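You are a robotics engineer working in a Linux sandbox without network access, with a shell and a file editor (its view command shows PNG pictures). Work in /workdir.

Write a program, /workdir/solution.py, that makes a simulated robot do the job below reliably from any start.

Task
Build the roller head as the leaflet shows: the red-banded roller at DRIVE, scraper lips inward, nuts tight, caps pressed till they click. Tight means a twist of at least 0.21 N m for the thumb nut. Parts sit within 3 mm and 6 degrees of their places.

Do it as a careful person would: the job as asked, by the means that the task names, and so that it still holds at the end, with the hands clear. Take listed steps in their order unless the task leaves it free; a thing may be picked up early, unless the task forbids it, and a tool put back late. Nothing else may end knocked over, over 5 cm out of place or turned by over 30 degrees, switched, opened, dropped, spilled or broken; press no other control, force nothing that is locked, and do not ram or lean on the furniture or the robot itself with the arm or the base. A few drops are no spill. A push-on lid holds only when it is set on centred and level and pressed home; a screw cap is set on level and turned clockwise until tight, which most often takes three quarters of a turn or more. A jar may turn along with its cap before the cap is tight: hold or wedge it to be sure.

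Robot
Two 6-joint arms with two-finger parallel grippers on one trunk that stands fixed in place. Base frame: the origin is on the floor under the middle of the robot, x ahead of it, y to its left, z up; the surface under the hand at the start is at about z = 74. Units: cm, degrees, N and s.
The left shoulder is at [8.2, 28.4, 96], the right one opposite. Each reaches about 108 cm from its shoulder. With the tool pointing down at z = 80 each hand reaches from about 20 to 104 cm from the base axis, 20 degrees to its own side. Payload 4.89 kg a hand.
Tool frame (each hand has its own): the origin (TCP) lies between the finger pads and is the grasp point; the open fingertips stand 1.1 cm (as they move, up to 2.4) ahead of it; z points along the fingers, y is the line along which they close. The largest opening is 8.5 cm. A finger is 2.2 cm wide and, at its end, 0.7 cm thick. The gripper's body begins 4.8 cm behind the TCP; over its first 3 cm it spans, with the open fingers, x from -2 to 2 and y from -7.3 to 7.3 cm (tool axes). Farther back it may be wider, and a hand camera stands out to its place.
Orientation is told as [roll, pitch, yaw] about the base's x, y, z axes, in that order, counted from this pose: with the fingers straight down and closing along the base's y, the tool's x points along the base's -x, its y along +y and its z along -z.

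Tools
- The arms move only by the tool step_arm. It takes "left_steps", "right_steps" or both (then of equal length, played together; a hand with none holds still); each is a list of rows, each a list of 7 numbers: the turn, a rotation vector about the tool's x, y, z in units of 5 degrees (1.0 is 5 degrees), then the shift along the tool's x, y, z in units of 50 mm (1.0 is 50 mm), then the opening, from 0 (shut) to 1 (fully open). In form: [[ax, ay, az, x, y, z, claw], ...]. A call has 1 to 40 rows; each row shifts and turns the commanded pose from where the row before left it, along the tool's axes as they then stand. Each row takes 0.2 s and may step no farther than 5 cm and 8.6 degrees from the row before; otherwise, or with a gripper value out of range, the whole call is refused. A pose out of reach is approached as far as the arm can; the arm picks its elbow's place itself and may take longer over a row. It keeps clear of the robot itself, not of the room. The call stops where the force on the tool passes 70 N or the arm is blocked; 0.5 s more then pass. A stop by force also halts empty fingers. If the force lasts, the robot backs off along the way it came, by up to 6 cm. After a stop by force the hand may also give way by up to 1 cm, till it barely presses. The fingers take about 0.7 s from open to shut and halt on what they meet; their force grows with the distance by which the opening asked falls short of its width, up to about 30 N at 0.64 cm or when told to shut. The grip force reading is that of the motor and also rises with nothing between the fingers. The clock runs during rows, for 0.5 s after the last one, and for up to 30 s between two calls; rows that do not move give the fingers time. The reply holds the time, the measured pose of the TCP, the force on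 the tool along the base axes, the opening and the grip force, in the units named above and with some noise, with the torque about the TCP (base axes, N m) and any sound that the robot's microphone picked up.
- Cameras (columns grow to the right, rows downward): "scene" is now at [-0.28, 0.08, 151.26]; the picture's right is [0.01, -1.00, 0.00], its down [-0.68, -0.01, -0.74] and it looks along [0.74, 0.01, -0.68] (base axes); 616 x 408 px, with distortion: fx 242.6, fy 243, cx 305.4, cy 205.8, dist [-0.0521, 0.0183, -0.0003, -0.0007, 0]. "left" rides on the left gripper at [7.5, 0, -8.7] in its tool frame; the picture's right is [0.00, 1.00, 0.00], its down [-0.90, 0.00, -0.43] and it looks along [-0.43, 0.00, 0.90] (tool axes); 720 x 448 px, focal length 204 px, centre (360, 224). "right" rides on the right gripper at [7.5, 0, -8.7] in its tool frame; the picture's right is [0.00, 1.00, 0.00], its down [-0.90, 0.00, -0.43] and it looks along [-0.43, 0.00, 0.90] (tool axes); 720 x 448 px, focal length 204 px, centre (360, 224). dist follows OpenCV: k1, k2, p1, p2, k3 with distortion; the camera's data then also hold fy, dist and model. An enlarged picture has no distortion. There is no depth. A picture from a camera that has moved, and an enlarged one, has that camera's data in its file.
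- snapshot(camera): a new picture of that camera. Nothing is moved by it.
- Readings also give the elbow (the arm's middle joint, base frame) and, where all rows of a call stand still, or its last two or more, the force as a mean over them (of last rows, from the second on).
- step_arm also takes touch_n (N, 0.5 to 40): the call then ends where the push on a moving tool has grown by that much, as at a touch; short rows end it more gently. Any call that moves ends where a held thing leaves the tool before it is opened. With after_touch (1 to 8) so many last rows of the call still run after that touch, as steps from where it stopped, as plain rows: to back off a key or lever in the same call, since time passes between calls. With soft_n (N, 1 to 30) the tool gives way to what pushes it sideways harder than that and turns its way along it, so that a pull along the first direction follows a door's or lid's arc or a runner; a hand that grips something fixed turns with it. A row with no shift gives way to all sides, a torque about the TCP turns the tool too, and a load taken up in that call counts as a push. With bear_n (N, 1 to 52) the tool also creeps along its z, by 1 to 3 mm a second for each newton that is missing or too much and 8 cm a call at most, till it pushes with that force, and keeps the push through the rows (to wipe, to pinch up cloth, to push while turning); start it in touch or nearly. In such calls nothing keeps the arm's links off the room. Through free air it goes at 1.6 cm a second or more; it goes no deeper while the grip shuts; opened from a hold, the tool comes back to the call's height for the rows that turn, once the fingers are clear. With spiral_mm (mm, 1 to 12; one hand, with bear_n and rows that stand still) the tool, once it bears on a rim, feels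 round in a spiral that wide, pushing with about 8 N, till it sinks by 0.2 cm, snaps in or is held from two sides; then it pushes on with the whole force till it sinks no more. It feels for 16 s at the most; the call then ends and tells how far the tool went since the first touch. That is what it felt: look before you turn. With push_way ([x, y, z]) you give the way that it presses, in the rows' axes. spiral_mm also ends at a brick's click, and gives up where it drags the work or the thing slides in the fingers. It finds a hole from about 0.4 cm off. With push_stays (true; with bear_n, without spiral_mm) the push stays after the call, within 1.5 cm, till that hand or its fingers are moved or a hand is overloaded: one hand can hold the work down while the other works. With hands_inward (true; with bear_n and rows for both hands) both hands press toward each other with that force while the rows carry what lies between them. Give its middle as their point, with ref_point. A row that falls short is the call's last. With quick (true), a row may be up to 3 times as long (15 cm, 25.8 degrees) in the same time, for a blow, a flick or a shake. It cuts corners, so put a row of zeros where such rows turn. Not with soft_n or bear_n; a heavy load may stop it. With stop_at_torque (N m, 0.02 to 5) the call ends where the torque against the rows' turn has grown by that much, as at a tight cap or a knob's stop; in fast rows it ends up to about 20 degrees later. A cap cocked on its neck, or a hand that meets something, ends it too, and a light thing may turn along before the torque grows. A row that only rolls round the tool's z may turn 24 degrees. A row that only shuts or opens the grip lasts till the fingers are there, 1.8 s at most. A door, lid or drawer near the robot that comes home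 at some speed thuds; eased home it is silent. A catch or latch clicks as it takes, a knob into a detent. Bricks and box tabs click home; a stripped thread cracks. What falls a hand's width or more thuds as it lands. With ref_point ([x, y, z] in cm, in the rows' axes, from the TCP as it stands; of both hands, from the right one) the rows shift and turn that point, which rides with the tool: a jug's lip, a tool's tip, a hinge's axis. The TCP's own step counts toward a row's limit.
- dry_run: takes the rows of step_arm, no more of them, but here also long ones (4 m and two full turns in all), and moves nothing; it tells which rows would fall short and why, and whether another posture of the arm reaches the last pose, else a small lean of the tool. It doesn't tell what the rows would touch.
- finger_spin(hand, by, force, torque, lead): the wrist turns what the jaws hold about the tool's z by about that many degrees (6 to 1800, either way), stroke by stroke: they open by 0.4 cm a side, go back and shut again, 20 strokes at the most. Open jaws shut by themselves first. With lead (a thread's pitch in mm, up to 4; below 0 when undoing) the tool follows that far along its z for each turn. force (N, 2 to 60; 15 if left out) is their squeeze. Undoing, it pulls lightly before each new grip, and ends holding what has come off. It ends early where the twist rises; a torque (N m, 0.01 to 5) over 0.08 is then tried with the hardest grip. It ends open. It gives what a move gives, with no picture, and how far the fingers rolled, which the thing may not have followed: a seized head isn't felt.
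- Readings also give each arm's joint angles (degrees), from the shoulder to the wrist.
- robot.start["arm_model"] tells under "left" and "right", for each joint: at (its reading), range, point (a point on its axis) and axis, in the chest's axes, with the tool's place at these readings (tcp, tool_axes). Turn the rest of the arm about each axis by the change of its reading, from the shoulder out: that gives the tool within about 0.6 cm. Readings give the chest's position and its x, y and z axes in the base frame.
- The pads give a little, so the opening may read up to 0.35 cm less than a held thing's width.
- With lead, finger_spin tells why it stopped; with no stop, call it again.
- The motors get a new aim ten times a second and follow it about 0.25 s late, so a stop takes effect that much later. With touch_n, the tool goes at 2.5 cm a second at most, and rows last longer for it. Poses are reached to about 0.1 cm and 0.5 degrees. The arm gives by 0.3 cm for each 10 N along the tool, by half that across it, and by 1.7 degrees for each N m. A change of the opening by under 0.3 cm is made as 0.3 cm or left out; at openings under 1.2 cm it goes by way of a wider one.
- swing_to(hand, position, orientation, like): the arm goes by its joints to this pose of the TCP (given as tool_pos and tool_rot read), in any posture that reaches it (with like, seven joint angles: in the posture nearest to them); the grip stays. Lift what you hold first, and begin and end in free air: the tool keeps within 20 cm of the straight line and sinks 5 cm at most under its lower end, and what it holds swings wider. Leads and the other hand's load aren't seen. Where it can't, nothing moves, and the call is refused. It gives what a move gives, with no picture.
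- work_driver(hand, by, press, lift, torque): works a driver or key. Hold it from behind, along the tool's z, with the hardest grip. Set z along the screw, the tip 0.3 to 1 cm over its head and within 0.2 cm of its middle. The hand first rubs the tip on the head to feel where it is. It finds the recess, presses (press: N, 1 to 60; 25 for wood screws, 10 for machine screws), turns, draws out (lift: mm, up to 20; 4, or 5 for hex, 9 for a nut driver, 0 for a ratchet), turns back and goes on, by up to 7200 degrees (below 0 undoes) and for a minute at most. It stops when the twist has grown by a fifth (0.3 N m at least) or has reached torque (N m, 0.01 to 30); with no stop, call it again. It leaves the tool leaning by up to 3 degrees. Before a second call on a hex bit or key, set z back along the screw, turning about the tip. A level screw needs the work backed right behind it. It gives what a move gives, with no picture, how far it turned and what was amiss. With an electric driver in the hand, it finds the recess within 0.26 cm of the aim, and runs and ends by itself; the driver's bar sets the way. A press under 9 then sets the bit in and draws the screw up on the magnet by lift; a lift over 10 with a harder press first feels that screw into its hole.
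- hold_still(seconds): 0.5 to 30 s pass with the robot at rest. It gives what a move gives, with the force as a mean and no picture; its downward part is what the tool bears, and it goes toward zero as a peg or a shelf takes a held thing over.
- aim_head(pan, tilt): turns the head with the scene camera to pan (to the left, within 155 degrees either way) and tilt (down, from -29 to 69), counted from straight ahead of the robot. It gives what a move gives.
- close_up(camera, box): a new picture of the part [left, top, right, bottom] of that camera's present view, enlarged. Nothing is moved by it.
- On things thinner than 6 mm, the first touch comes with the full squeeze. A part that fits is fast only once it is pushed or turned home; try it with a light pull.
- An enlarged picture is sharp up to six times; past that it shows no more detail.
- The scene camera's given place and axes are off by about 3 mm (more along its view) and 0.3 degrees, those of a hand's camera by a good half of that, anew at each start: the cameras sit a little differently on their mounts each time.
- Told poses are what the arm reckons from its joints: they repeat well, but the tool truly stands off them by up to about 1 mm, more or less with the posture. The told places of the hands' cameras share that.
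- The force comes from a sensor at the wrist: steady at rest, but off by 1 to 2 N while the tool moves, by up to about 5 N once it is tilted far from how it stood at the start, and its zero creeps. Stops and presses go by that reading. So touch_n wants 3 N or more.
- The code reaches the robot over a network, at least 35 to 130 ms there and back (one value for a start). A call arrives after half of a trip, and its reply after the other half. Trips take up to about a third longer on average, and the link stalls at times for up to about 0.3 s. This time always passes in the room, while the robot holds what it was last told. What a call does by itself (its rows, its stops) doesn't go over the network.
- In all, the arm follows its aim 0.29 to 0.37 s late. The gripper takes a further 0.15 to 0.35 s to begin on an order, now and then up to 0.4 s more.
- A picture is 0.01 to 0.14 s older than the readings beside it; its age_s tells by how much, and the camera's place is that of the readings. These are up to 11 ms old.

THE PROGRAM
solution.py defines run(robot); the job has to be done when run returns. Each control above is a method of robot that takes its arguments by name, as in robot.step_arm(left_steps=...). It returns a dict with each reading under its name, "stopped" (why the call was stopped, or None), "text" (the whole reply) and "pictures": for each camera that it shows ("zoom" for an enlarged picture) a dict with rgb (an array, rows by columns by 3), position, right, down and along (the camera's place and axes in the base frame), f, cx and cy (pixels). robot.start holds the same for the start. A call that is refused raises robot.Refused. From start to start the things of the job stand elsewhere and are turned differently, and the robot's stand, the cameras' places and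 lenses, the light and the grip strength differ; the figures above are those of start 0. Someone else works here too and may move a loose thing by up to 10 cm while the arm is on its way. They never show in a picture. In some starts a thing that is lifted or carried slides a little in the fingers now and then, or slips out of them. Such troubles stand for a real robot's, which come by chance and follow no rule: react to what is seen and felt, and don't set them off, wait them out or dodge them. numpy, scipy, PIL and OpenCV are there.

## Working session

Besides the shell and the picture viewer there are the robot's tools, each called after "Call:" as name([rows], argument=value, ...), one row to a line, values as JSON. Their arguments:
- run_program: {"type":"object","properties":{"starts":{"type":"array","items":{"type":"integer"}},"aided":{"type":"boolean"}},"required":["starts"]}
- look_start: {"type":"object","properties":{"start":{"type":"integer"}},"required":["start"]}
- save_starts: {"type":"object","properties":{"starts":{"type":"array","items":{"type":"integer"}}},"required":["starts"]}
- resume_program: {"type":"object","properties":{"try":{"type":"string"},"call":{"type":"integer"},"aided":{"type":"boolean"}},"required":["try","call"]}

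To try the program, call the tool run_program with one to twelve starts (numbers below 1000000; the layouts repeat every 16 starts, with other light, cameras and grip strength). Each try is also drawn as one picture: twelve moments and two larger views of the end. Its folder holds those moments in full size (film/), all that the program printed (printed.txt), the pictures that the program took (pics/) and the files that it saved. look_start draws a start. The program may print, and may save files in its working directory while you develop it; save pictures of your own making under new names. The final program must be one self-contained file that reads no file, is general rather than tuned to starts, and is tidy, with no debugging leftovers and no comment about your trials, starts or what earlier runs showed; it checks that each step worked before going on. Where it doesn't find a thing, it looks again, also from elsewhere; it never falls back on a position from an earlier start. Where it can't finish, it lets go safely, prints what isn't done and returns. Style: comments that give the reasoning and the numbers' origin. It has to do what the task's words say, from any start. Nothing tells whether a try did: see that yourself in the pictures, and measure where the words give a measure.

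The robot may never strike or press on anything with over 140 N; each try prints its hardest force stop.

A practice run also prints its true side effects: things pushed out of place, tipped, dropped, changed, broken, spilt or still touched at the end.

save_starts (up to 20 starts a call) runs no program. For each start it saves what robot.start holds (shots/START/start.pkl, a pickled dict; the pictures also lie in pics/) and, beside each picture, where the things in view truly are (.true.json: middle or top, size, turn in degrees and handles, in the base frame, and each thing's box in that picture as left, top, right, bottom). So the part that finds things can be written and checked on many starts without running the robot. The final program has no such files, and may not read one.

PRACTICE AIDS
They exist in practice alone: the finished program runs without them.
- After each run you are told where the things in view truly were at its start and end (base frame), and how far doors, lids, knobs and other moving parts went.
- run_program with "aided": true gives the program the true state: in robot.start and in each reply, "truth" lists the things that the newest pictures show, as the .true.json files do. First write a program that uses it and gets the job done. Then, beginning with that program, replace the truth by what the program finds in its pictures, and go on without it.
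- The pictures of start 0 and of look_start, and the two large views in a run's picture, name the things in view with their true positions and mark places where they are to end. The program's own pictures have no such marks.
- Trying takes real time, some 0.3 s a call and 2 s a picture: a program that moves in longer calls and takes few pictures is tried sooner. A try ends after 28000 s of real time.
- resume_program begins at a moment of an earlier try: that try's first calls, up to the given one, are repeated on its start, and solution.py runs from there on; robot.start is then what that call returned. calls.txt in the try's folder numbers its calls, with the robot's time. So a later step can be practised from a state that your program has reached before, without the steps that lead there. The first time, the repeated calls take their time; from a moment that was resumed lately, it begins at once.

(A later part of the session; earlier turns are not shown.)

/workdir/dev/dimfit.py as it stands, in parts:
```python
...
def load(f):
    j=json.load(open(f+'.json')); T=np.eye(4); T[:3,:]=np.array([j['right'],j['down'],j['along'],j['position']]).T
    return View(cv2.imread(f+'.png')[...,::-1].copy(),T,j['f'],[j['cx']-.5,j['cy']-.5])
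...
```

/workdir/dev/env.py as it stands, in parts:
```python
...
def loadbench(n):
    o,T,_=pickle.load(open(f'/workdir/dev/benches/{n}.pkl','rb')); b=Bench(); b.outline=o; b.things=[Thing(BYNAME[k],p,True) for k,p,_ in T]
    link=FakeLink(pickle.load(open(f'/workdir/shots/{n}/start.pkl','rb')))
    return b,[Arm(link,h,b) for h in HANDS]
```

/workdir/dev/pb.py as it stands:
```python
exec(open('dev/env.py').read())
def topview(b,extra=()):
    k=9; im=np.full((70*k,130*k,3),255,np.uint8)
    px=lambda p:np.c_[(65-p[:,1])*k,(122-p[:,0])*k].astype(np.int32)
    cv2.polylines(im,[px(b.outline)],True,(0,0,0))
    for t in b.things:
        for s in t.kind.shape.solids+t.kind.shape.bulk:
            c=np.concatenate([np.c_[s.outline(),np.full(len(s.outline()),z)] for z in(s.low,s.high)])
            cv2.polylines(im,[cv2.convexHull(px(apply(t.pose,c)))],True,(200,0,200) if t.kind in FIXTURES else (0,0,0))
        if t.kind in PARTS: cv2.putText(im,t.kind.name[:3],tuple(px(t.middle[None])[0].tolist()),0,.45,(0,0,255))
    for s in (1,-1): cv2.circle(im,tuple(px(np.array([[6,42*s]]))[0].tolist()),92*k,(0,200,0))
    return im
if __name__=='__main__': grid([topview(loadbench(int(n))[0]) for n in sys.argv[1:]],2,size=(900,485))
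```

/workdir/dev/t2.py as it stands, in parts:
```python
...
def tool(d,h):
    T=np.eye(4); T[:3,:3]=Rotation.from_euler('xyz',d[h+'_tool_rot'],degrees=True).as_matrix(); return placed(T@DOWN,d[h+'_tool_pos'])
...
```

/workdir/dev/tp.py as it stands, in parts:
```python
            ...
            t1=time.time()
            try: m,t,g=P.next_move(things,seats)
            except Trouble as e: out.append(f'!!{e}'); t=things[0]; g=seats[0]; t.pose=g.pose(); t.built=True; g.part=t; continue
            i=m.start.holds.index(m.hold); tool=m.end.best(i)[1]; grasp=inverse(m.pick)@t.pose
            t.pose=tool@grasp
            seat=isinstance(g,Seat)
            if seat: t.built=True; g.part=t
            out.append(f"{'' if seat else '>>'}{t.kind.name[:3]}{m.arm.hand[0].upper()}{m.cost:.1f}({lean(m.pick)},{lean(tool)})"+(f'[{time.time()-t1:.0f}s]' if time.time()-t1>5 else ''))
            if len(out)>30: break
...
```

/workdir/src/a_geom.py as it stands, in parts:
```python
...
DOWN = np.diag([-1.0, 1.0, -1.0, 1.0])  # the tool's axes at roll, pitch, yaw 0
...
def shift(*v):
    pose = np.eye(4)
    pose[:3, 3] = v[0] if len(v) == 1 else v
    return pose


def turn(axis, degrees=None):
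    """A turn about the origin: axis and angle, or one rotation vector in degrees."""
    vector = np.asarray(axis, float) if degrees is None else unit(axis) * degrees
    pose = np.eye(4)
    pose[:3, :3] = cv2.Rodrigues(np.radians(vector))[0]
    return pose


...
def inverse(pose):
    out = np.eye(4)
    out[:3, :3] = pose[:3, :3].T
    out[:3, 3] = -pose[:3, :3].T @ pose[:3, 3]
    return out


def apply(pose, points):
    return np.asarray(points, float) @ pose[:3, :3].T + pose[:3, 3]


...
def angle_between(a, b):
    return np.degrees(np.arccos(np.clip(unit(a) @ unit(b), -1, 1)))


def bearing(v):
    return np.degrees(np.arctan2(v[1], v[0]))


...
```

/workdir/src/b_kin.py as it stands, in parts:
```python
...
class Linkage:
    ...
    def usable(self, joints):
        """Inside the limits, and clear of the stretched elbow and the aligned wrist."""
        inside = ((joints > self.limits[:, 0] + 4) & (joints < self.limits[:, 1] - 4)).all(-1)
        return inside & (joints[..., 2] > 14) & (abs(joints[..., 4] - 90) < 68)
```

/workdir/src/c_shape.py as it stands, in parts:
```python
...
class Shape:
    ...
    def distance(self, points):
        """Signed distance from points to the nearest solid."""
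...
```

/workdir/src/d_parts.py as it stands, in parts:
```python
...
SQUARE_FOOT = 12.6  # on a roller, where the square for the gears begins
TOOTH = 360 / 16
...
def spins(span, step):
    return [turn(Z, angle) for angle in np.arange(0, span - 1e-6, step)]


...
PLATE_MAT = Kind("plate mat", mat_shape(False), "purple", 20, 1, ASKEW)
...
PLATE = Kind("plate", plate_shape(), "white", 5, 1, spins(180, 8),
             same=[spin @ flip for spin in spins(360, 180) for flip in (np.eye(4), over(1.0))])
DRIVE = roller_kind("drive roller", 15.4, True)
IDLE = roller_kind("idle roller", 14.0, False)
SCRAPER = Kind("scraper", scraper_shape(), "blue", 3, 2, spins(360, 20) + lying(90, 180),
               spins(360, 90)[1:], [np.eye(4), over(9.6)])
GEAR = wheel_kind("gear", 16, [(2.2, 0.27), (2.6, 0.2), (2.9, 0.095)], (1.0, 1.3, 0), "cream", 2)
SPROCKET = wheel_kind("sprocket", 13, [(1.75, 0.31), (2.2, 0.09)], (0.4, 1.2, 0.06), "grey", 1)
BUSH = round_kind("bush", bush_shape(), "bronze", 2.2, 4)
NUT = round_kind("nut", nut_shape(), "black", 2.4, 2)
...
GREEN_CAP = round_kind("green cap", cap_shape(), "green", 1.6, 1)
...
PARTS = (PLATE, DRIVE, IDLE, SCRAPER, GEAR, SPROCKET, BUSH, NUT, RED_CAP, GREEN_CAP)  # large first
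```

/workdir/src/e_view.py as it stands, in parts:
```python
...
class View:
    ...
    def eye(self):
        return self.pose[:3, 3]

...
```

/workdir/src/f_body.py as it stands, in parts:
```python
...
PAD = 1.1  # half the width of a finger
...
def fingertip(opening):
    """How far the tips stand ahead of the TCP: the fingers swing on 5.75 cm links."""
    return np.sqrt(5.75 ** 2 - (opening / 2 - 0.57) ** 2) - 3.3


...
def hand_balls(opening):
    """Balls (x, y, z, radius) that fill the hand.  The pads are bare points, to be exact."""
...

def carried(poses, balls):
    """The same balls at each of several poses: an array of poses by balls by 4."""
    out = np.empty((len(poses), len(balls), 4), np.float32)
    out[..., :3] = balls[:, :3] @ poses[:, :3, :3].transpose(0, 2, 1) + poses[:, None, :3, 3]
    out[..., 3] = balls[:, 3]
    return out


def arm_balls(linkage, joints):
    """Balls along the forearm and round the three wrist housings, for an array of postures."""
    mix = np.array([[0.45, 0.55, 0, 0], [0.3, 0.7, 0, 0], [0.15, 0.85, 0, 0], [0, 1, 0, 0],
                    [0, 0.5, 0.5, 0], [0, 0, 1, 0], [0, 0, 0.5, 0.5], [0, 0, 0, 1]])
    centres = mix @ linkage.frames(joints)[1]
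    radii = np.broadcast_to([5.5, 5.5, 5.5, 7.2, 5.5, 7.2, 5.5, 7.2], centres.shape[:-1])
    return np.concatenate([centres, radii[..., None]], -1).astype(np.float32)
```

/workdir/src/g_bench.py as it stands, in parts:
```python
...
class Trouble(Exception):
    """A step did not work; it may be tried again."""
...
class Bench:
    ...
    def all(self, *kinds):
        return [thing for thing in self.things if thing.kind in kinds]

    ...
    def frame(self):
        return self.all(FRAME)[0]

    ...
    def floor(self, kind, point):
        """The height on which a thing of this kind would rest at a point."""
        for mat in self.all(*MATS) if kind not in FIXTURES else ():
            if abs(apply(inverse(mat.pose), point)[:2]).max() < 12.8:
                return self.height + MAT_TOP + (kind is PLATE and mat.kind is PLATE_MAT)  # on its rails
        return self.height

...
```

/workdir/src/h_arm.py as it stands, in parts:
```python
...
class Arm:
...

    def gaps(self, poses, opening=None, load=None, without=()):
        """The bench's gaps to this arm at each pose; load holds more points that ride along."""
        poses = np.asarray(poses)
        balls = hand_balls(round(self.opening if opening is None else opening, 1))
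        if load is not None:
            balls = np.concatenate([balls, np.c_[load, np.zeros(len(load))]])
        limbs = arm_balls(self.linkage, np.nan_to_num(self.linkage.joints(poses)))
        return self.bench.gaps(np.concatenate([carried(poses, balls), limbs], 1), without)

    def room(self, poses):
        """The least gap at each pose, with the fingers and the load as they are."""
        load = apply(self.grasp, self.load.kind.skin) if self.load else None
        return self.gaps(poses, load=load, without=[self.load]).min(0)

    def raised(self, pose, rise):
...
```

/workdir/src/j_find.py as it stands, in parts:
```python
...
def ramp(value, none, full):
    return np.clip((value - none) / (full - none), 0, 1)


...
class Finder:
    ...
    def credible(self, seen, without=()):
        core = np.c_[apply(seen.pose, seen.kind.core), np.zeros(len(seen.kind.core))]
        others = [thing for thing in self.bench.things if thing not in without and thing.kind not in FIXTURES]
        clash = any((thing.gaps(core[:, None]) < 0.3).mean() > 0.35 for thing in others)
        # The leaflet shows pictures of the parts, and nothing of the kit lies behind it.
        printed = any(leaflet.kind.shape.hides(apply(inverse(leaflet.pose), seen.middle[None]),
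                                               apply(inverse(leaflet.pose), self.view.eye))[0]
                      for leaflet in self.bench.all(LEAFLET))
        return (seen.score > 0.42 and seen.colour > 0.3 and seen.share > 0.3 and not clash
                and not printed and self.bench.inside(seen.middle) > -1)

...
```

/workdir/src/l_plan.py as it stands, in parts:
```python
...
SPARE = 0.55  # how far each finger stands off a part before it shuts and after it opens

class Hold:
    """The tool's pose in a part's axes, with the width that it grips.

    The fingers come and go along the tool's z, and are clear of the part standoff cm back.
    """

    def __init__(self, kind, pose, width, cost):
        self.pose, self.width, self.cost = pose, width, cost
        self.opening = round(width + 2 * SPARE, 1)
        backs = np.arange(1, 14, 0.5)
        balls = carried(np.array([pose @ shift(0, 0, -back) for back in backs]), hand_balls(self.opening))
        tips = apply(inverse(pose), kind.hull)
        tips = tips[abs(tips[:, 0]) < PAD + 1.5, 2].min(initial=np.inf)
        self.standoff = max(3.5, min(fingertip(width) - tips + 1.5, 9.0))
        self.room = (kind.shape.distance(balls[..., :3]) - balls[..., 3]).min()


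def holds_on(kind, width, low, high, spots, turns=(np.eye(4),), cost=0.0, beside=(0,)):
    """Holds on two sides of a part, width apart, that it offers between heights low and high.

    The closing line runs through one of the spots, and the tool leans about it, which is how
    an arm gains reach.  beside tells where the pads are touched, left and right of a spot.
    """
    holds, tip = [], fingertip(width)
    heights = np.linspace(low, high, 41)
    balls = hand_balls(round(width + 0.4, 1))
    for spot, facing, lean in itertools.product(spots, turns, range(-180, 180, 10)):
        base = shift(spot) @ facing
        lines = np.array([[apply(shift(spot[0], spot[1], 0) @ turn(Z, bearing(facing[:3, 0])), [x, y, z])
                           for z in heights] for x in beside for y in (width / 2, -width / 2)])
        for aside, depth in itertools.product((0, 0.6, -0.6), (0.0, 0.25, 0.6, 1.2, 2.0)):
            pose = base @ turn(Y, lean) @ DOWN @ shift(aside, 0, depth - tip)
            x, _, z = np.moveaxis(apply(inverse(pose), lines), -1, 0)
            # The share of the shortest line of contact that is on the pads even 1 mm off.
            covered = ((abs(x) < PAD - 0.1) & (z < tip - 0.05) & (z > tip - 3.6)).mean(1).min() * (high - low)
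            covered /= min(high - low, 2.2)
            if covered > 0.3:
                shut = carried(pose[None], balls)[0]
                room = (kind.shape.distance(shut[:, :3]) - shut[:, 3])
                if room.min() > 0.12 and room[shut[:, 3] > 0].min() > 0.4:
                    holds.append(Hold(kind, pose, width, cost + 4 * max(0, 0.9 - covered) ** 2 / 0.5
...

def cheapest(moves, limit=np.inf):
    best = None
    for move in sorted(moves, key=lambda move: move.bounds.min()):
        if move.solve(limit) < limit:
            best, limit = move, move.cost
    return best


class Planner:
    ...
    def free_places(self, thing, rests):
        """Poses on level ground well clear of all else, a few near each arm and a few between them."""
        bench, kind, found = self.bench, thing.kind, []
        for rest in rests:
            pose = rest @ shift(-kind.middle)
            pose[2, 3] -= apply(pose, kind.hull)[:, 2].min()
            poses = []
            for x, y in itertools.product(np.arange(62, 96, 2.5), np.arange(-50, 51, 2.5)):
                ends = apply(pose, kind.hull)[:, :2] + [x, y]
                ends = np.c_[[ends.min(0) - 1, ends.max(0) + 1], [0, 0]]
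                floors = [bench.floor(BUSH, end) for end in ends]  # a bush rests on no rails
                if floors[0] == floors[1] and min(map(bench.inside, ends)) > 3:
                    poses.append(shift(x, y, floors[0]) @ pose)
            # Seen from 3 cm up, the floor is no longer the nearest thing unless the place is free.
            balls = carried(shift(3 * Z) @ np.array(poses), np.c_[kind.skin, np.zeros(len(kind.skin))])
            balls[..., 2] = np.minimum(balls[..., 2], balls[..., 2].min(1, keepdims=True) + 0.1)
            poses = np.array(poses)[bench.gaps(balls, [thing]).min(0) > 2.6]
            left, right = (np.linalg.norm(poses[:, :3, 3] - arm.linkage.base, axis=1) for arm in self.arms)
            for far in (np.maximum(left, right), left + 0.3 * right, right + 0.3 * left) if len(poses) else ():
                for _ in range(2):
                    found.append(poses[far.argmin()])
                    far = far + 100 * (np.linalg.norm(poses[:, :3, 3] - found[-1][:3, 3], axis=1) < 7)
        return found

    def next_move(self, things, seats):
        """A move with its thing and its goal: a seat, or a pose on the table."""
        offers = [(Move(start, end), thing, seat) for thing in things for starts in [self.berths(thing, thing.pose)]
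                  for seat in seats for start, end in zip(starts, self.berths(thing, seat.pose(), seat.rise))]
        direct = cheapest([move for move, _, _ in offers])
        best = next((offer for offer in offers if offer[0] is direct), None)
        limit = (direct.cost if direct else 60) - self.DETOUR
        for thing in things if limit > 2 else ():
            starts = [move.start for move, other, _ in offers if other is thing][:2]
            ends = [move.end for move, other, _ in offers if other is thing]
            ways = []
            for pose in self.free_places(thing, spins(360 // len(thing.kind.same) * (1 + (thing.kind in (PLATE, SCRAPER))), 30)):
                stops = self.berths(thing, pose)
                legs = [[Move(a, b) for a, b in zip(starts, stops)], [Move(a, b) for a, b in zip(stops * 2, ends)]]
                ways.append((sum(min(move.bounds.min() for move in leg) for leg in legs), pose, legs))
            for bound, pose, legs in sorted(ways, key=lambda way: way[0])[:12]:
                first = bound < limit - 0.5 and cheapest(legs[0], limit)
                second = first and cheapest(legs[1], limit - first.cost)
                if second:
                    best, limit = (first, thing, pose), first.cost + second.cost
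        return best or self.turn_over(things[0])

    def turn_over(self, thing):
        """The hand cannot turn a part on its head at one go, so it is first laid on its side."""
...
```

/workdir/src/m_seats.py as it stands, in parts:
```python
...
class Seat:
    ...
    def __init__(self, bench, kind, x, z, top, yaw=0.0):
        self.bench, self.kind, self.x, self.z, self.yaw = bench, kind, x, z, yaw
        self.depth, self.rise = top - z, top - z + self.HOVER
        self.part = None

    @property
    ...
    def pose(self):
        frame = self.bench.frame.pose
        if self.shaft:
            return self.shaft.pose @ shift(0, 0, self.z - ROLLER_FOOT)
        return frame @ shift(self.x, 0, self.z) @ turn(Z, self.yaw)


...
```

View /workdir/dev/a.png

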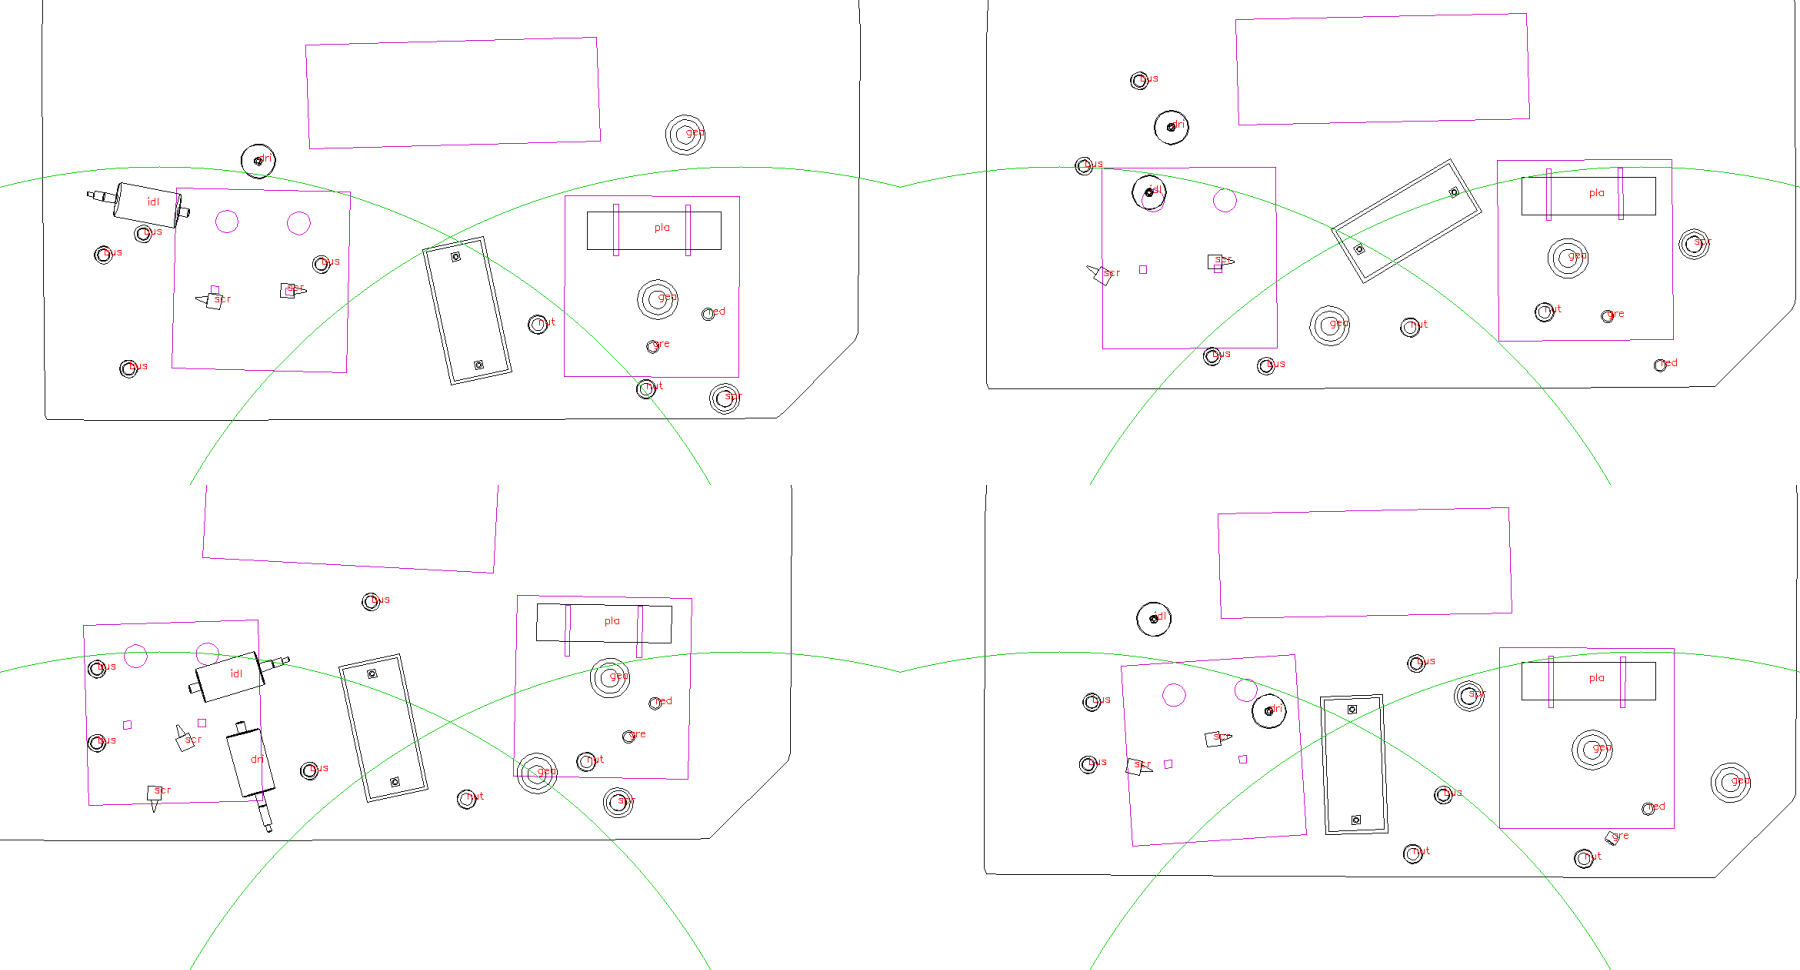

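```bash
cd /workdir && python - <<'E'
p='src/l_plan.py'; s=open(p).read()
a=s.index('class Hold:'); b=s.index('def cheapest')
s=s[:a]+'''class Hold:
    """The tool's pose in a part's axes, with the width that it grips.

    The fingers come and go along the tool's z, and are clear of the part standoff cm back.
    """

    def __init__(self, kind, pose, width, cost=0.0):
        self.pose, self.width, self.cost = pose, width, cost
        self.opening = round(width + 2 * SPARE, 1)
        body = apply(inverse(pose), kind.skin)
        nearest = body[abs(body[:, 0]) < PAD + 1.5, 2].min()
        self.standoff = np.clip(fingertip(width) - nearest + 1.5, 3.5, 9.0)


def holds_on(kind, width, band, spots, facings=(np.eye(4),), cost=0.0, beside=(0,)):
    """Holds on two sides of a part, width apart, that it offers in a band of heights.

    The closing line runs near one of the spots, and the tool leans about it, which is how
    an arm gains reach.  beside tells where the pads are touched, left and right of a spot.
    """
    holds, tip, height = [], fingertip(width), band[1] - band[0]
    lines = np.array([[(x, y, z) for z in np.linspace(*band, 41)] for x in beside for y in (width / 2, -width / 2)])
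    aside, depth = np.array(list(itertools.product(
        (0, 0.4, -0.4, 0.75, -0.75), (*np.arange(-0.3, 0.75, 0.1), 1.0, 1.4, 2.0)))).T
    slides = np.array([shift(x, 0, z - tip) for x, z in zip(aside, depth)])
    tips = np.array([(x, y, tip, 0) for x in (-PAD, PAD) for y in (-width / 2, width / 2)])
    shut, spread = hand_balls(round(width + 0.4, 1)), hand_balls(round(width + 2 * SPARE, 1))
    coming = np.concatenate([spread - [0, 0, back, 0] for back in (1.5, 3, 5, 7)])
    for spot, facing, lean in itertools.product(spots, facings, range(-180, 180, 10)):
        upright, base = shift(*spot[:2], 0) @ turn(Z, bearing(facing[:3, 0])), shift(spot) @ facing @ turn(Y, lean) @ DOWN
        x, _, z = np.moveaxis(apply(inverse(base) @ upright, lines) - slides[:, None, None, :3, 3], -1, 0)
        # How much of the shortest line of contact is on the pads; more than their width is no gain.
        covered = ((abs(x) < PAD - 0.1) & (z < tip - 0.03) & (z > tip - 3.6)).mean(2).min(1) * height / min(height, 2 * PAD)
        costs = cost + 8 * np.maximum(0.85 - covered, 0) ** 2 + 0.6 * abs(aside) + 0.3 * np.maximum(0.7 - depth, 0)
        # A dearer hold is worth keeping only if its tips stay farther from some floor.
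        poses, shallowest = base @ slides, np.full(3, np.inf)
        reaches = (carried(apply_axes(inverse(upright), poses), tips)[..., :3] * np.sign((inverse(upright) @ base)[:3, 2].round(3))).max(1)
        for index in np.argsort(costs):
            if covered[index] > 0.27 and (reaches[index] < shallowest - 0.07).any():
                balls = carried(poses[index, None], np.concatenate([shut, coming]))[0]
                if (kind.shape.distance(balls[:, :3]) - balls[:, 3] > np.where(balls[:, 3] > 0, 0.4, 0.1)).all():
                    holds.append(Hold(kind, poses[index], width, costs[index]))
                    shallowest = np.minimum(shallowest, reaches[index])
    return holds


@functools.lru_cache(maxsize=None)
def holds_of(kind):
    """All holds of a kind, but for those that its symmetry gives."""
    if kind in (DRIVE, IDLE):
        return (holds_on(kind, 1.2, (10.6, SQUARE_FOOT), [11.6 * Z])
                + holds_on(kind, 5.0, (1.7, 10.5), [z * Z for z in (6.5, 8.0, 9.3)], cost=1.0))
    if kind is SCRAPER:
        return holds_on(kind, 2.0, (0, 9.6), [z * Z for z in (6.0, 8.2)], spins(360, 180))
    if kind is PLATE:  # a skew grip bites on two opposite edges; it serves only to gain reach
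        spots = [(x, 0, 0.5) for x in (0, 2.6, -2.6, 7.3, -7.3)]
        return [hold for skew in (0, 8, -8, 12, -12, 15, -15) for hold in holds_on(
            kind, 5.4, (0, 1.0), spots, [turn(X, skew)], abs(skew) / 2, (-0.3, 0.3))]
    if kind is GEAR:  # best with each pad on two teeth, so that it cannot rock
        return (holds_on(kind, 5.75, (0, 1.0), [0.5 * Z], [turn(Z, TOOTH / 2) @ spin for spin in spins(90, TOOTH)],
                         beside=(-0.55, 0.55))
                + holds_on(kind, 5.8, (0, 1.0), [0.5 * Z], spins(90, TOOTH), 3.0))
    if kind is SPROCKET:
        return holds_on(kind, 2.4, (0.4, 1.35), [0.9 * Z], spins(90, 15))
    if kind is BUSH:
        return holds_on(kind, 2.6, (1.0, 1.8), [1.4 * Z])
    if kind is NUT:
        return holds_on(kind, 2.8, (0.5, 1.5), [1.0 * Z])
    return holds_on(kind, 1.8, (0, 1.2), [0.6 * Z])


def crowding(gaps):
    """What it costs to pass so near some things (the first axis); infinite at a touch."""
    return np.where(gaps > 0.07, (0.25 / (np.maximum(gaps, 0) + 0.15)) ** 2, np.inf).sum(0)


class Berth:
    """One end of a move: an arm at a part's pose, which the part leaves or joins from rise cm above.

    For each hold and each of the part's symmetries, strain is what the arm's posture costs.
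    The neighbours take far longer to reckon with: bounds counts in only the fingertips,
    and best() the whole hand and arm.
    """

    STEEPEST = 62  # the tool's lean from upright at which the wrist nears the table

    def __init__(self, arm, kind, holds, pose, rise, without=()):
        self.arm, self.holds, self.rise, self.without = arm, holds, rise, without
        self.tools = pose @ kind.same @ np.array([hold.pose for hold in holds])[:, None]
        self.strain = np.full(self.tools.shape[:2], np.inf)
        lean = np.degrees(np.arccos(np.clip(-self.tools[..., 2, 2], -1, 1)))
        index = np.nonzero(lean < self.STEEPEST)
        tools, backs = self.tools[index], np.array([hold.standoff for hold in holds])[index[0]]
        joints = arm.linkage.joints([tools, self.backed(tools, backs), shift(rise * Z) @ tools])
        # Near a limit there would be no room left to correct the aim.
        limits = 3 * (ramp(joints[..., 2], 42, 14) ** 2 + ramp(abs(joints[..., 5]), 140, 171) ** 2
                      + ramp(abs(joints[..., 4] - 90), 45, 68) ** 2).max(0)
        # Weight beside the grip pries a part round between the pads.
        lever = np.linalg.norm((self.backed(tools, -1.5)[:, :3, 3] - apply(pose, kind.middle))[:, :2], axis=1)
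        costs = limits + (lean[index] / 30) ** 2 + (lever / 3) ** 2 + abs(joints[0, :, 5]) / 600
        self.strain[index] = np.where(arm.linkage.usable(joints).all(0), costs, np.inf)

    @staticmethod
    def backed(tools, backs):
        tools = tools.copy()
        tools[..., :3, 3] -= np.asarray(backs)[..., None] * tools[..., :3, 2]
        return tools

    @functools.cached_property
    def bounds(self):
        bounds, widths = self.strain.copy(), np.array([round(hold.width, 1) for hold in self.holds])
        for width in np.unique(widths):
            index = np.isfinite(bounds) & (widths == width)[:, None]
            tips = hand_balls(width)[hand_balls(width)[:, 2] == fingertip(width)]
            if index.any():
                bounds[index] += crowding(self.arm.bench.gaps(carried(self.tools[index], tips), self.without))
        return bounds

    def best(self, index, limit=np.inf):
        """The least cost under limit with which a hold can be used here, and the tool's pose for it."""
        hold, best, order = self.holds[index], (np.inf, None), np.argsort(self.bounds[index])
        for some in (order[:2], order[2:7], order[7:]):
            some = some[self.bounds[index, some] < min(limit, best[0])]
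            if not len(some):
                break
            tools = self.tools[index, some]
            path = [self.backed(tools, back) for back in np.linspace(0, hold.standoff, 4)]
            path += [shift(rise * Z) @ tools for rise in np.linspace(0, self.rise, 3)]
            openings = np.repeat([hold.opening] * 4 + [round(hold.width, 1)] * 3, len(some))
            gaps = self.arm.gaps(np.concatenate(path), openings, without=self.without)
            costs = self.strain[index, some] + crowding(gaps.reshape(len(gaps), len(path), -1).min(1))
            if costs.min() < best[0]:
                best = costs.min(), tools[costs.argmin()]
        return best


class Move:
    """The cheapest hold with which one arm takes a part from one berth to another."""

    def __init__(self, start, end):
        self.start, self.end, self.arm = start, end, start.arm
        self.costs = np.array([hold.cost for hold in start.holds])
        self.least = (self.costs + start.strain.min(1) + end.strain.min(1)).min()
        self.cost, self.hold, self.pick = np.inf, None, None

    def solve(self, limit=np.inf):
        if self.least >= limit:
            return self.cost
        starts = self.start.bounds.min(1)
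        bounds = self.costs + starts + self.end.bounds.min(1)
        for index in np.argsort(bounds):
            limit = min(limit, self.cost - 0.1)
            if bounds[index] >= limit:
                break
            there, _ = self.end.best(index, limit - self.costs[index] - starts[index])
            here, pick = self.start.best(index, limit - self.costs[index] - there) if there < limit else (np.inf, None)
            if self.costs[index] + there + here < self.cost:
                self.cost, self.hold, self.pick = self.costs[index] + there + here, self.start.holds[index], pick
        return self.cost


'''+s[b:]
s=s.replace("apply_axes(inverse(upright), poses)","inverse(upright) @ poses")
s=s.replace("move.bounds.min()","move.least")
s=s.replace('''        return best or self.turn_over(things[0])
''','''        if not best and things[0].tilt < 100:
            raise Trouble(f"no way to take the {things[0].kind.name}")
        return best or self.turn_over(things[0])
''')
open(p,'w').write(s)
p='src/h_arm.py'; s=open(p).read()
a=s.index('    def gaps(self'); b=s.index('    def room(self')
s=s[:a]+'''    def gaps(self, poses, openings=None, without=()):
        """The bench's gaps to this arm and its load at each pose, with an opening for each."""
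        poses = np.asarray(poses)
        openings = np.broadcast_to(round(self.opening, 1) if openings is None else openings, len(poses))
        balls = [carried(poses, np.array([hand_balls(opening) for opening in openings])),
                 arm_balls(self.linkage, np.nan_to_num(self.linkage.joints(poses)))]
        if self.load and self.load not in without:
            balls.append(carried(poses @ self.grasp, points_as_balls(self.load.kind.skin)))
        return self.bench.gaps(np.concatenate(balls, 1), [*without, self.load])

'''+s[b:]
s=s.replace('''        load = apply(self.grasp, self.load.kind.skin) if self.load else None
        return self.gaps(poses, load=load, without=[self.load]).min(0)
''','''        return self.gaps(poses).min(0)
''')
open(p,'w').write(s)
p='src/f_body.py'; s=open(p).read()
a=s.index('def carried'); b=s.index('def arm_balls')
s=s[:a]+'''def points_as_balls(points):
    return np.c_[points, np.zeros(len(points))]


def carried(poses, balls):
    """Balls at each of several poses: an array of poses by balls by 4."""
    out = np.empty((len(poses), balls.shape[-2], 4), np.float32)
    out[..., :3] = balls[..., :3] @ poses[:, :3, :3].transpose(0, 2, 1) + poses[:, None, :3, 3]
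    out[..., 3] = balls[..., 3]
    return out


'''+s[b:]
open(p,'w').write(s)
p='src/l_plan.py'; s=open(p).read()
s=s.replace("np.c_[kind.skin, np.zeros(len(kind.skin))]","points_as_balls(kind.skin)")
open(p,'w').write(s)
p='src/j_find.py'; s=open(p).read()
s=s.replace("np.c_[apply(seen.pose, seen.kind.core), np.zeros(len(seen.kind.core))]","points_as_balls(apply(seen.pose, seen.kind.core))")
open(p,'w').write(s)
E
export OPENBLAS_NUM_THREADS=1; python - <<'E'
exec(open('/workdir/dev/env.py').read())
for k in PARTS:
    t=time.time(); H=holds_of(k); print(k.name,len(H),f'{time.time()-t:.1f}s',np.quantile([h.standoff for h in H],[0,.5,1]),np.quantile([h.cost for h in H],[0,.5,1]))
E
(timeout 200 python dev/tp.py 1 6 7 > /tmp/a.txt 2>&1 &  timeout 200 python dev/tp.py 13 14 15 > /tmp/b.txt 2>&1; wait); cat /tmp/a.txt /tmp/b.txt
```

```text
plate 7778 2.2s [3.5  4.44 7.93] [ 0.    6.   10.25]
drive roller 1724 1.6s [3.5  5.87 9.  ] [0.07 1.37 4.23]
idle roller 1816 1.6s [3.5  5.75 9.  ] [0.   1.36 4.23]
scraper 1952 0.8s [3.5  4.86 9.  ] [0.   0.36 2.94]
gear 3888 0.5s [3.5  4.25 5.84] [0.   3.06 6.14]
sprocket 606 1.4s [3.5 3.5 5.1] [0.   1.09 3.17]
bush 630 0.1s [3.5  3.5  4.98] [0.   0.33 3.17]
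nut 628 0.1s [3.5  3.5  4.63] [0.   0.33 3.14]
red cap 646 0.1s [3.5  3.5  4.25] [0.   0.33 3.2 ]
green cap 646 0.1s [3.5  3.5  4.25] [0.   0.33 3.2 ]
1 14s busL0.9(0,0) busL1.0(0,0) driL1.1(20,20) idlL10.8(51,50) scrL0.4(0,0) scrL1.8(20,20) plaR0.5(0,0) busL1.0(0,0) busL1.3(0,0) nutR0.6(0,0) nutR1.0(10,10) geaR1.1(0,0) geaR3.9(20,20) sprR0.7(0,0) redR1.3(0,0) greR1.3(0,0)
6 22s busR2.0(10,10) busR2.2(10,10) driL2.6(30,30) idlL1.2(20,20) scrL1.3(20,20) !!no way to take the scraper plaR5.2(30,30) busL3.6(20,20) busL7.3(40,40) nutR0.9(10,10) nutR1.8(10,10) geaR2.5(10,10) geaR5.8(10,10) sprR1.8(10,10) redR2.2(10,10) greR2.3(10,10)
7 6s busR0.9(0,0) busR1.3(0,0) driL6.4(43,50) !!no way to take the idle roller scrL0.7(10,10) >>scrL0.2(0,0) scrR0.4(0,0) plaR0.7(0,0) busL2.0(0,0) busL3.9(20,20) nutL0.5(0,0) nutR0.6(0,0) geaR1.2(0,0) geaR1.3(0,0) sprR1.1(16,0) redR1.1(0,0) greR1.6(0,0)
13 16s busL1.0(0,0) busL1.6(0,0) driL5.9(50,40) idlL8.8(39,60) scrL0.3(0,0) scrL3.9(20,20) !!no way to take the plate busL2.0(0,0) >>busL7.9(50,50) busL2.2(10,10) nutL0.5(0,0) nutL2.4(20,20) geaL1.2(13,0) geaR7.4(30,30) sprL2.4(20,20) redR4.4(30,30) greR3.1(20,20)
14 4s busR0.9(0,0) busL1.6(0,0) driL0.4(10,10) idlL2.0(20,20) scrL0.4(0,0) scrL3.3(20,20) plaR0.9(10,10) busR3.0(20,20) >>busL8.4(50,40) busL9.0(40,50) nutR0.4(0,0) nutR1.7(20,20) geaR2.0(10,10) geaR1.1(0,0) sprR1.0(0,0) redR1.3(0,0) !!no way to take the green cap
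15 44s busL2.1(10,10) busL2.5(10,10) driL1.1(20,20) idlL7.0(51,40) scrL2.4(20,20) >>scrL0.2(0,0) scrR1.2(10,10) plaR2.8(20,20) >>busR7.2(50,50)[27s] busR2.2(10,10) >>busL7.8(50,50)[13s] busL2.8(10,10) nutL0.9(10,10) nutR0.9(10,10) geaL2.8(10,10) geaR3.2(10,10) sprR1.3(10,10) redR1.8(10,10) greR3.1(20,20)
```

```bash
cd /workdir && export OPENBLAS_NUM_THREADS=1; cat > dev/why.py <<'E'
exec(open('dev/env.py').read())
def why(b,arms,t,pose=None,rise=3.0,n=4):
    for arm in arms:
        B=Berth(arm,t.kind,holds_of(t.kind),t.pose if pose is None else pose,rise,[t]); ok=np.argwhere(np.isfinite(B.strain))
        print(arm.hand,'kinematic',len(ok),'tips ok',np.isfinite(B.bounds).sum())
        if not len(ok): continue
        ok=ok[np.random.default_rng(0).permutation(len(ok))[:1500]]; res=[]
        for i,j in ok:
            h=B.holds[i]; tool=B.tools[i,j]; path=np.array([tool@shift(0,0,-k) for k in (0,0,h.standoff/2,h.standoff)])
            balls=np.concatenate([carried(path,np.array([hand_balls(o) for o in (round(h.width,1),*[h.opening]*3)])),arm_balls(arm.linkage,arm.linkage.joints(path))],1)
            g={'table':(balls[...,2]-balls[...,3]).min()-74}
            for o in b.things:
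                if o is not t and np.linalg.norm(o.middle-tool[:3,3])<35: g[o.kind.name]=min(g.get(o.kind.name,9),o.gaps(balls).min()-o.margin)
            k=min(g,key=g.get); res.append((round(float(g[k]),2),k,round(angle_between(tool[:3,2],-Z)),round(angle_between(h.pose[:3,2],-Z)),round(float(h.cost),1)))
        print(sorted(res)[::-1][:n])
if __name__=='__main__':
    b,arms=loadbench(14); t=b.all(GREEN_CAP)[0]; print(t.middle,t.pose[:3,2],apply(inverse(b.all(PLATE_MAT)[0].pose),t.middle)); why(b,arms[1:],t)
    b,arms=loadbench(13); t=b.all(PLATE)[0]; why(b,arms[1:],t)
    b,arms=loadbench(7); t=b.all(IDLE)[0]; print(t.middle,t.pose[:3,2]); why(b,arms,t)
E
python dev/why.py; python dev/pb.py 7 15
```

```text
[ 70.92 -37.87  74.85] [-0.81  0.58 -0.  ] [-14.49  -3.69   0.86]
right kinematic 2645 tips ok 107
[(0.18, 'table', 18, 80, 1.4), (0.18, 'table', 18, 80, 1.4), (0.18, 'plate mat', 50, 40, 2.3), (0.17, 'plate mat', 40, 50, 2.7)]
right kinematic 1148 tips ok 12
[(0.29, 'plate mat', 12, 168, 8.4), (0.29, 'plate mat', 12, 168, 8.4), (0.29, 'plate mat', 12, 12, 8.4), (0.29, 'plate mat', 12, 12, 8.4)]
[105.92  38.61  76.55] [0.85 0.52 0.01]
left kinematic 2089 tips ok 1286
[(2.02, 'table', 31, 120, 3.8), (2.02, 'table', 31, 120, 3.8), (2.01, 'table', 31, 120, 3.8), (2.01, 'table', 31, 120, 3.8)]
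right kinematic 0 tips ok 0
```

View /workdir/dev/a.png

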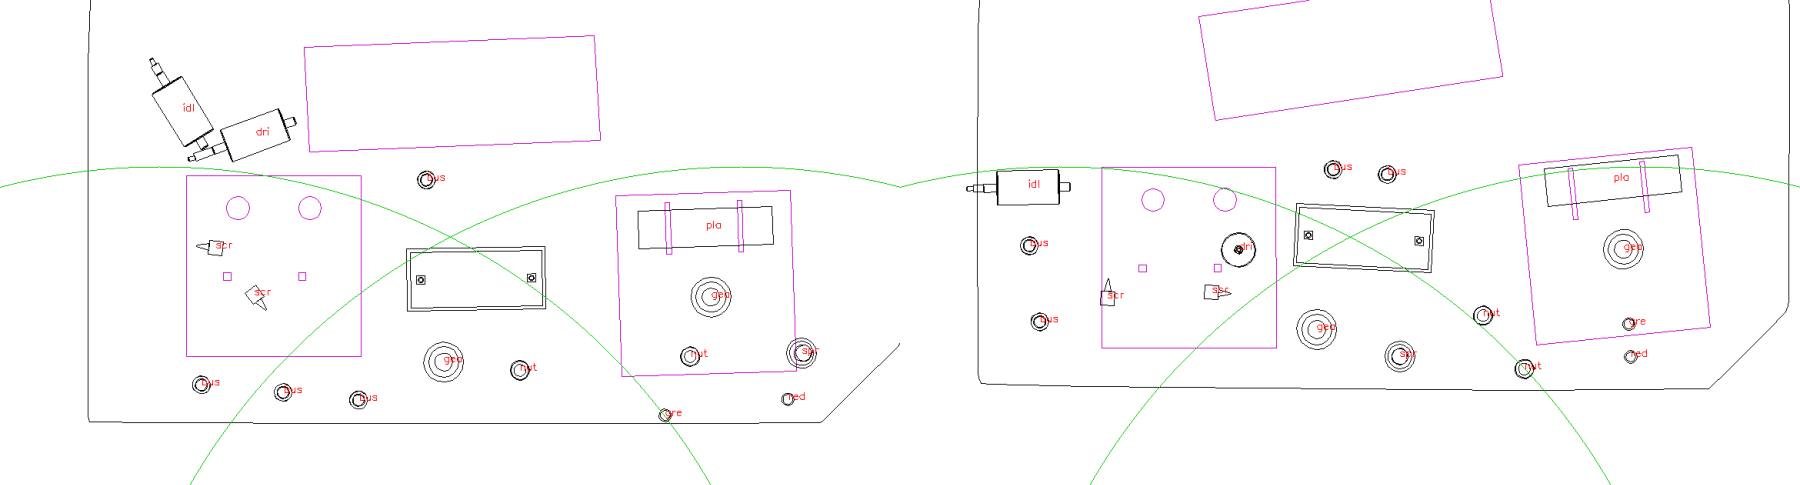

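```bash
cd /workdir && python - <<'E'
p='src/l_plan.py'; s=open(p).read()
s=s.replace('''def holds_on(kind, width, band, spots, facings=(np.eye(4),), cost=0.0, beside=(0,)):''','''def holds_on(kind, width, band, spots, facings=(np.eye(4),), cost=0.0, beside=(0,)):''')
s=s.replace('''    for spot, facing, lean in itertools.product(spots, facings, range(-180, 180, 10)):
''','''    either_end = kind.same[:, 2, 2].min() < 0
    for spot, facing, lean in itertools.product(spots, facings, range(-90, 91, 10) if either_end else range(-180, 180, 10)):
''')
s=s.replace('''        return holds_on(kind, 2.0, (0, 9.6), [z * Z for z in (6.0, 8.2)], spins(360, 180))
''','''        return (holds_on(kind, 2.0, (0, 9.6), [z * Z for z in (6.0, 8.2)], spins(360, 180))
                + holds_on(kind, 3.76, (0, 9.6), [(0.88, 0, 8.6)], [turn(Z, 90), turn(Z, -90)], 3.0))
''')
s=s.replace('''    def __init__(self, arm, kind, holds, pose, rise, without=()):
        self.arm, self.holds, self.rise, self.without = arm, holds, rise, without
        self.tools = pose @ kind.same @ np.array([hold.pose for hold in holds])[:, None]
''','''    def __init__(self, arm, thing, holds, pose, rise, drops=(0,)):
        kind, self.without = thing.kind, [thing]
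        self.arm, self.holds, self.pose, self.rise = arm, holds, pose, rise
        self.drops = np.repeat(drops, len(kind.same))
        self.tools = np.tile(pose @ kind.same, (len(drops), 1, 1)) @ np.array([hold.pose for hold in holds])[:, None]
        self.tools[..., 2, 3] += self.drops
''')
s=s.replace('''        joints = arm.linkage.joints([tools, self.backed(tools, backs), shift(rise * Z) @ tools])
''','''        joints = arm.linkage.joints([tools, self.backed(tools, backs), self.lifted(tools, rise - self.drops[index[1]])])
''')
s=s.replace('''        self.strain[index] = np.where(''','''        costs += (self.drops[index[1]] > 0) * (3 + self.drops[index[1]])
        self.strain[index] = np.where(''')
s=s.replace('''    @functools.cached_property
    def bounds''','''    @staticmethod
    def lifted(tools, rises):
        tools = tools.copy()
        tools[..., 2, 3] += rises
        return tools

    @functools.cached_property
    def bounds''')
s=s.replace('''        """The least cost under limit with which a hold can be used here, and the tool's pose for it."""''','''        """The least cost under limit with which a hold can be used here, and the column for it."""''')
s=s.replace('''            path += [shift(rise * Z) @ tools for rise in np.linspace(0, self.rise, 3)]
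''','''            path += [self.lifted(tools, share * (self.rise - self.drops[some])) for share in (0, 0.5, 1)]
''')
s=s.replace("best = costs.min(), tools[costs.argmin()]","best = costs.min(), some[costs.argmin()]")
s=s.replace('''    For each hold and each of the part's symmetries, strain is what the arm's posture costs.
''','''    There is a row for each hold, and a column for each of the part's symmetries and each height
    from which it may be let drop if the fingers lack room.  strain is what the posture costs.
''')
a=s.index('class Move:')
s=s[:a]+'''class Move:
    """The cheapest hold with which one arm takes a part from one berth to another."""

    def __init__(self, start, end, extra=0.0, seat=None):
        self.start, self.end, self.seat = start, end, seat
        self.arm, self.thing = start.arm, start.without[0]
        self.costs = extra + np.array([hold.cost for hold in start.holds])
        self.least = (self.costs + start.strain.min(1) + end.strain.min(1)).min()
        self.cost, self.hold, self.pick = np.inf, None, None

    def solve(self, limit=np.inf):
        if self.least >= limit:
            return self.cost
        starts = self.start.bounds.min(1)
        bounds = self.costs + starts + self.end.bounds.min(1)
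        for index in np.argsort(bounds):
            limit = min(limit, self.cost - 0.1)
            if bounds[index] >= limit:
                break
            there, _ = self.end.best(index, limit - self.costs[index] - starts[index])
            here, column = self.start.best(index, limit - self.costs[index] - there) if there < limit else (np.inf, None)
            if self.costs[index] + there + here < self.cost:
                self.cost, self.hold = self.costs[index] + there + here, self.start.holds[index]
                self.pick = self.start.tools[index, column]
        return self.cost


def cheapest(moves, limit=np.inf):
    best = None
    for move in sorted(moves, key=lambda move: move.least):
        if move.solve(limit) < limit:
            best, limit = move, move.cost
    return best


class Planner:
    """Finds the next move that brings a part to its seat, or nearer to being put there."""

    LIFT = 3.0  # frees a part from the mats' rings and pegs
    DETOUR = 6.0  # the cost of setting a part down on the way and taking it anew

    def __init__(self, bench, arms):
        self.bench, self.arms = bench, arms

    def berths(self, thing, pose, rise=LIFT, drops=(0,)):
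        return [Berth(arm, thing, holds_of(thing.kind), pose, rise, drops) for arm in self.arms]

    def free_places(self, thing, rest):
        """Poses on level ground well clear of all else: near each arm, and between them."""
        bench, kind = self.bench, thing.kind
        pose = rest @ shift(-kind.middle)
        hull = apply(pose, kind.hull)
        ends, poses = np.array([hull.min(0) - 1, hull.max(0) + 1]), []
        for spot in itertools.product(np.arange(62, 96, 2.5), np.arange(-50, 51, 2.5), [0]):
            floors = [bench.floor(BUSH, end) for end in ends + spot]  # a bush rests on no rails
            if floors[0] == floors[1] and min(map(bench.inside, ends + spot)) > 3:
                poses.append(shift(spot + (floors[0] - hull[:, 2].min()) * Z) @ pose)
        # From 3 cm over the footprint nothing is nearer than the floor, if the place is free.
        footprint = np.unique(np.round(apply(pose, kind.skin)[:, :2]), axis=0)
        balls = np.array([[*pose[:2, 3], pose[2, 3] + 3, 0] for pose in np.array(poses) @ inverse(pose) @ shift(hull[:, 2].min() * Z)])
        poses = np.array(poses)[bench.gaps(balls[:, None] + np.pad(footprint, ((0, 0), (0, 2))), [thing]).min(0) > 2.6]
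        left, right = (np.linalg.norm(poses[:, :3, 3] - arm.linkage.base, axis=1) for arm in self.arms)
        measures = (np.maximum(left, right), left + 0.5 * right, right + 0.5 * left, left, right) if len(poses) else ()
        return poses[sorted({far.argmin() for far in measures})]

    def next_move(self, things, seats):
        # Parts near the frame go first: they get harder to reach as it is built up.
        apart = [np.linalg.norm(thing.middle - self.bench.frame.middle) / 5 for thing in things]
        starts = {thing: self.berths(thing, thing.pose) for thing in things}
        ends = {(thing, seat): self.berths(thing, seat.pose(), seat.rise, seat.drops) for thing in things for seat in seats}
        extra = dict(zip(things, np.minimum(apart - min(apart), 4)))
        best = cheapest([Move(*pair, extra[thing], seat) for thing, seat in ends for pair in zip(starts[thing], ends[thing, seat])])
        limit = (best.cost if best else 80) - self.DETOUR
        for thing in things if limit > 4 else ():
            detour, cost = self.detour(thing, starts[thing], [end for seat in seats for end in ends[thing, seat]], limit - extra[thing])
            if detour:
                best, limit = detour, cost + extra[thing]
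        if not best:
            raise Trouble(f"no way to take the {things[0].kind.name}")
        return best

    def detour(self, thing, starts, ends, limit):
        """The first leg of the cheapest way by a free place, and the cost of the whole way."""
        kind, best, ways = thing.kind, None, []
        rests = spins({PLATE: 180, SCRAPER: 360}.get(kind, 30), 30)
        if thing.tilt > 45:  # it may have to be laid down once more, pointing another way
            rests += [spin @ turn(Y, 90) @ turn(Z, 90) for spin in spins(360, 45)]
        for rest in rests:
            upright = rest[2, 2] > 0.5
            wobbly = 6.0 * (upright and kind in (DRIVE, IDLE))  # on a foot 1 cm wide
            for pose in self.free_places(thing, rest):
                stops = self.berths(thing, pose, drops=(0, 1.0 if kind is PLATE else 0.4))
                legs = [[Move(*pair, wobbly) for pair in zip(starts, stops)],
                        [Move(*pair) for pair in zip(itertools.cycle(self.berths(thing, pose)), ends)]]
                # A stop that leads to no seat may still bring the part nearer to upright.
                blind = 30 + 10 * (not upright) if thing.tilt > (45 if upright else 135) else np.inf
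                ways.append((min(move.least for move in legs[0]) + min(blind, *(move.least for move in legs[1])), blind, legs))
        for least, blind, legs in sorted(ways, key=lambda way: way[0]):
            first = least < limit - 1 and cheapest(legs[0], limit)
            if first:
                second = cheapest(legs[1], limit - first.cost)
                cost = first.cost + (second.cost if second else blind)
                if cost < limit:
                    best, limit = first, cost
        return best, limit

'''
open(p,'w').write(s)
p='src/m_seats.py'; s=open(p).read()
s=s.replace('''        self.part = None
''','''        self.drops = {SCRAPER: (0, 2.6), PLATE: (0, 1.0)}.get(kind, (0,))  # these slide down by themselves
        self.part = None
''')
open(p,'w').write(s)
p='dev/tp.py'; s=open(p).read()
s=s.replace("m,t,g=P.next_move(things,seats)","m=P.next_move(things,seats); t=m.thing; g=m.seat")
s=s.replace("tool=m.end.best(i)[1]; grasp=inverse(m.pick)@t.pose\n            t.pose=tool@grasp","j=m.end.best(i)[1]; tool=m.end.tools[i,j]; grasp=inverse(m.pick)@t.pose\n            t.pose=shift(0,0,-m.end.drops[j])@tool@grasp")
s=s.replace('''{lean(tool)})"''','''{lean(tool)}){'d' if m.end.drops[j] else ''}"''')
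open(p,'w').write(s)
E
export OPENBLAS_NUM_THREADS=1;(timeout 400 python dev/tp.py 6 7 5 > /tmp/a.txt 2>&1 &  timeout 400 python dev/tp.py 13 14 15 > /tmp/b.txt 2>&1; wait); cat /tmp/a.txt /tmp/b.txt
```

```text
6 23s busR2.0(10,10) busR2.2(10,10) driL2.6(30,30) idlL1.2(20,20) scrL1.4(20,20) >>scrL0.3(0,0)[12s] scrR10.6(20,20)d plaR5.2(30,30) busL4.3(20,20) busL7.3(40,40) nutR0.9(10,10) nutR1.8(10,10) geaR2.5(10,10) geaR5.8(10,10) sprR1.8(10,10) redR2.2(10,10) greR2.3(10,10)
7 8s busR2.6(0,0) busL3.6(20,20) driL6.4(43,50) >>idlL3.6(27,20) idlL6.6(50,40) scrL0.7(10,10) scrL8.5(30,30)d plaR0.7(0,0) busR1.4(0,0) busL2.0(0,0) nutL0.5(0,0) nutR0.6(0,0) geaR1.2(0,0) geaR1.3(0,0) sprR1.1(16,0) redR1.1(0,0) greR1.6(0,0)
5 5s busR1.1(0,0) busL2.1(10,10) >>driL2.2(20,20) driL5.8(50,40) idlL0.3(10,10) scrL0.4(0,0) scrL0.5(0,0) plaR1.0(10,10) busL1.0(0,0) NONE nutL0.4(0,0) nutL0.7(0,0) geaR3.8(20,20) geaR3.6(10,10) sprR1.8(10,10) redR2.5(10,10) greR2.2(10,10)
13 14s busL1.0(0,0) busL5.6(0,0) driL5.9(50,40) idlL8.8(39,60) scrL0.3(0,0) scrL3.9(20,20) >>plaR27.4(12,12)d plaR4.4(20,20) busL6.0(0,0) >>busL7.9(50,50) busL2.2(10,10) nutL0.5(0,0) nutL2.4(20,20) geaL1.2(13,0) geaR7.4(30,30) sprL2.4(20,20) redR4.4(30,30) greR3.1(20,20)
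14 9s busR0.9(0,0) busR2.9(20,20) driL0.4(10,10) idlL2.0(20,20) scrL0.4(0,0) scrL3.3(20,20) plaR0.9(10,10) busL1.1(0,0) >>busL8.4(50,40) busL8.8(40,50) nutR0.5(0,0) nutR1.7(20,20) geaR2.7(10,10) geaR0.8(0,0) sprR1.0(0,0) redR1.3(0,0) !!no way to take the green cap
15 4s busR4.0(20,20) busR5.3(30,30) driL1.1(20,20) idlL7.0(51,40) scrL2.6(20,20) >>scrL0.1(0,0) scrR1.2(10,10) plaR2.8(20,20) busL2.8(10,10) busL3.1(20,20) nutR0.9(10,10) nutL0.9(10,10) geaL2.8(10,10) geaR3.2(10,10) sprR1.3(10,10) redR1.8(10,10) greR3.1(20,20)
```

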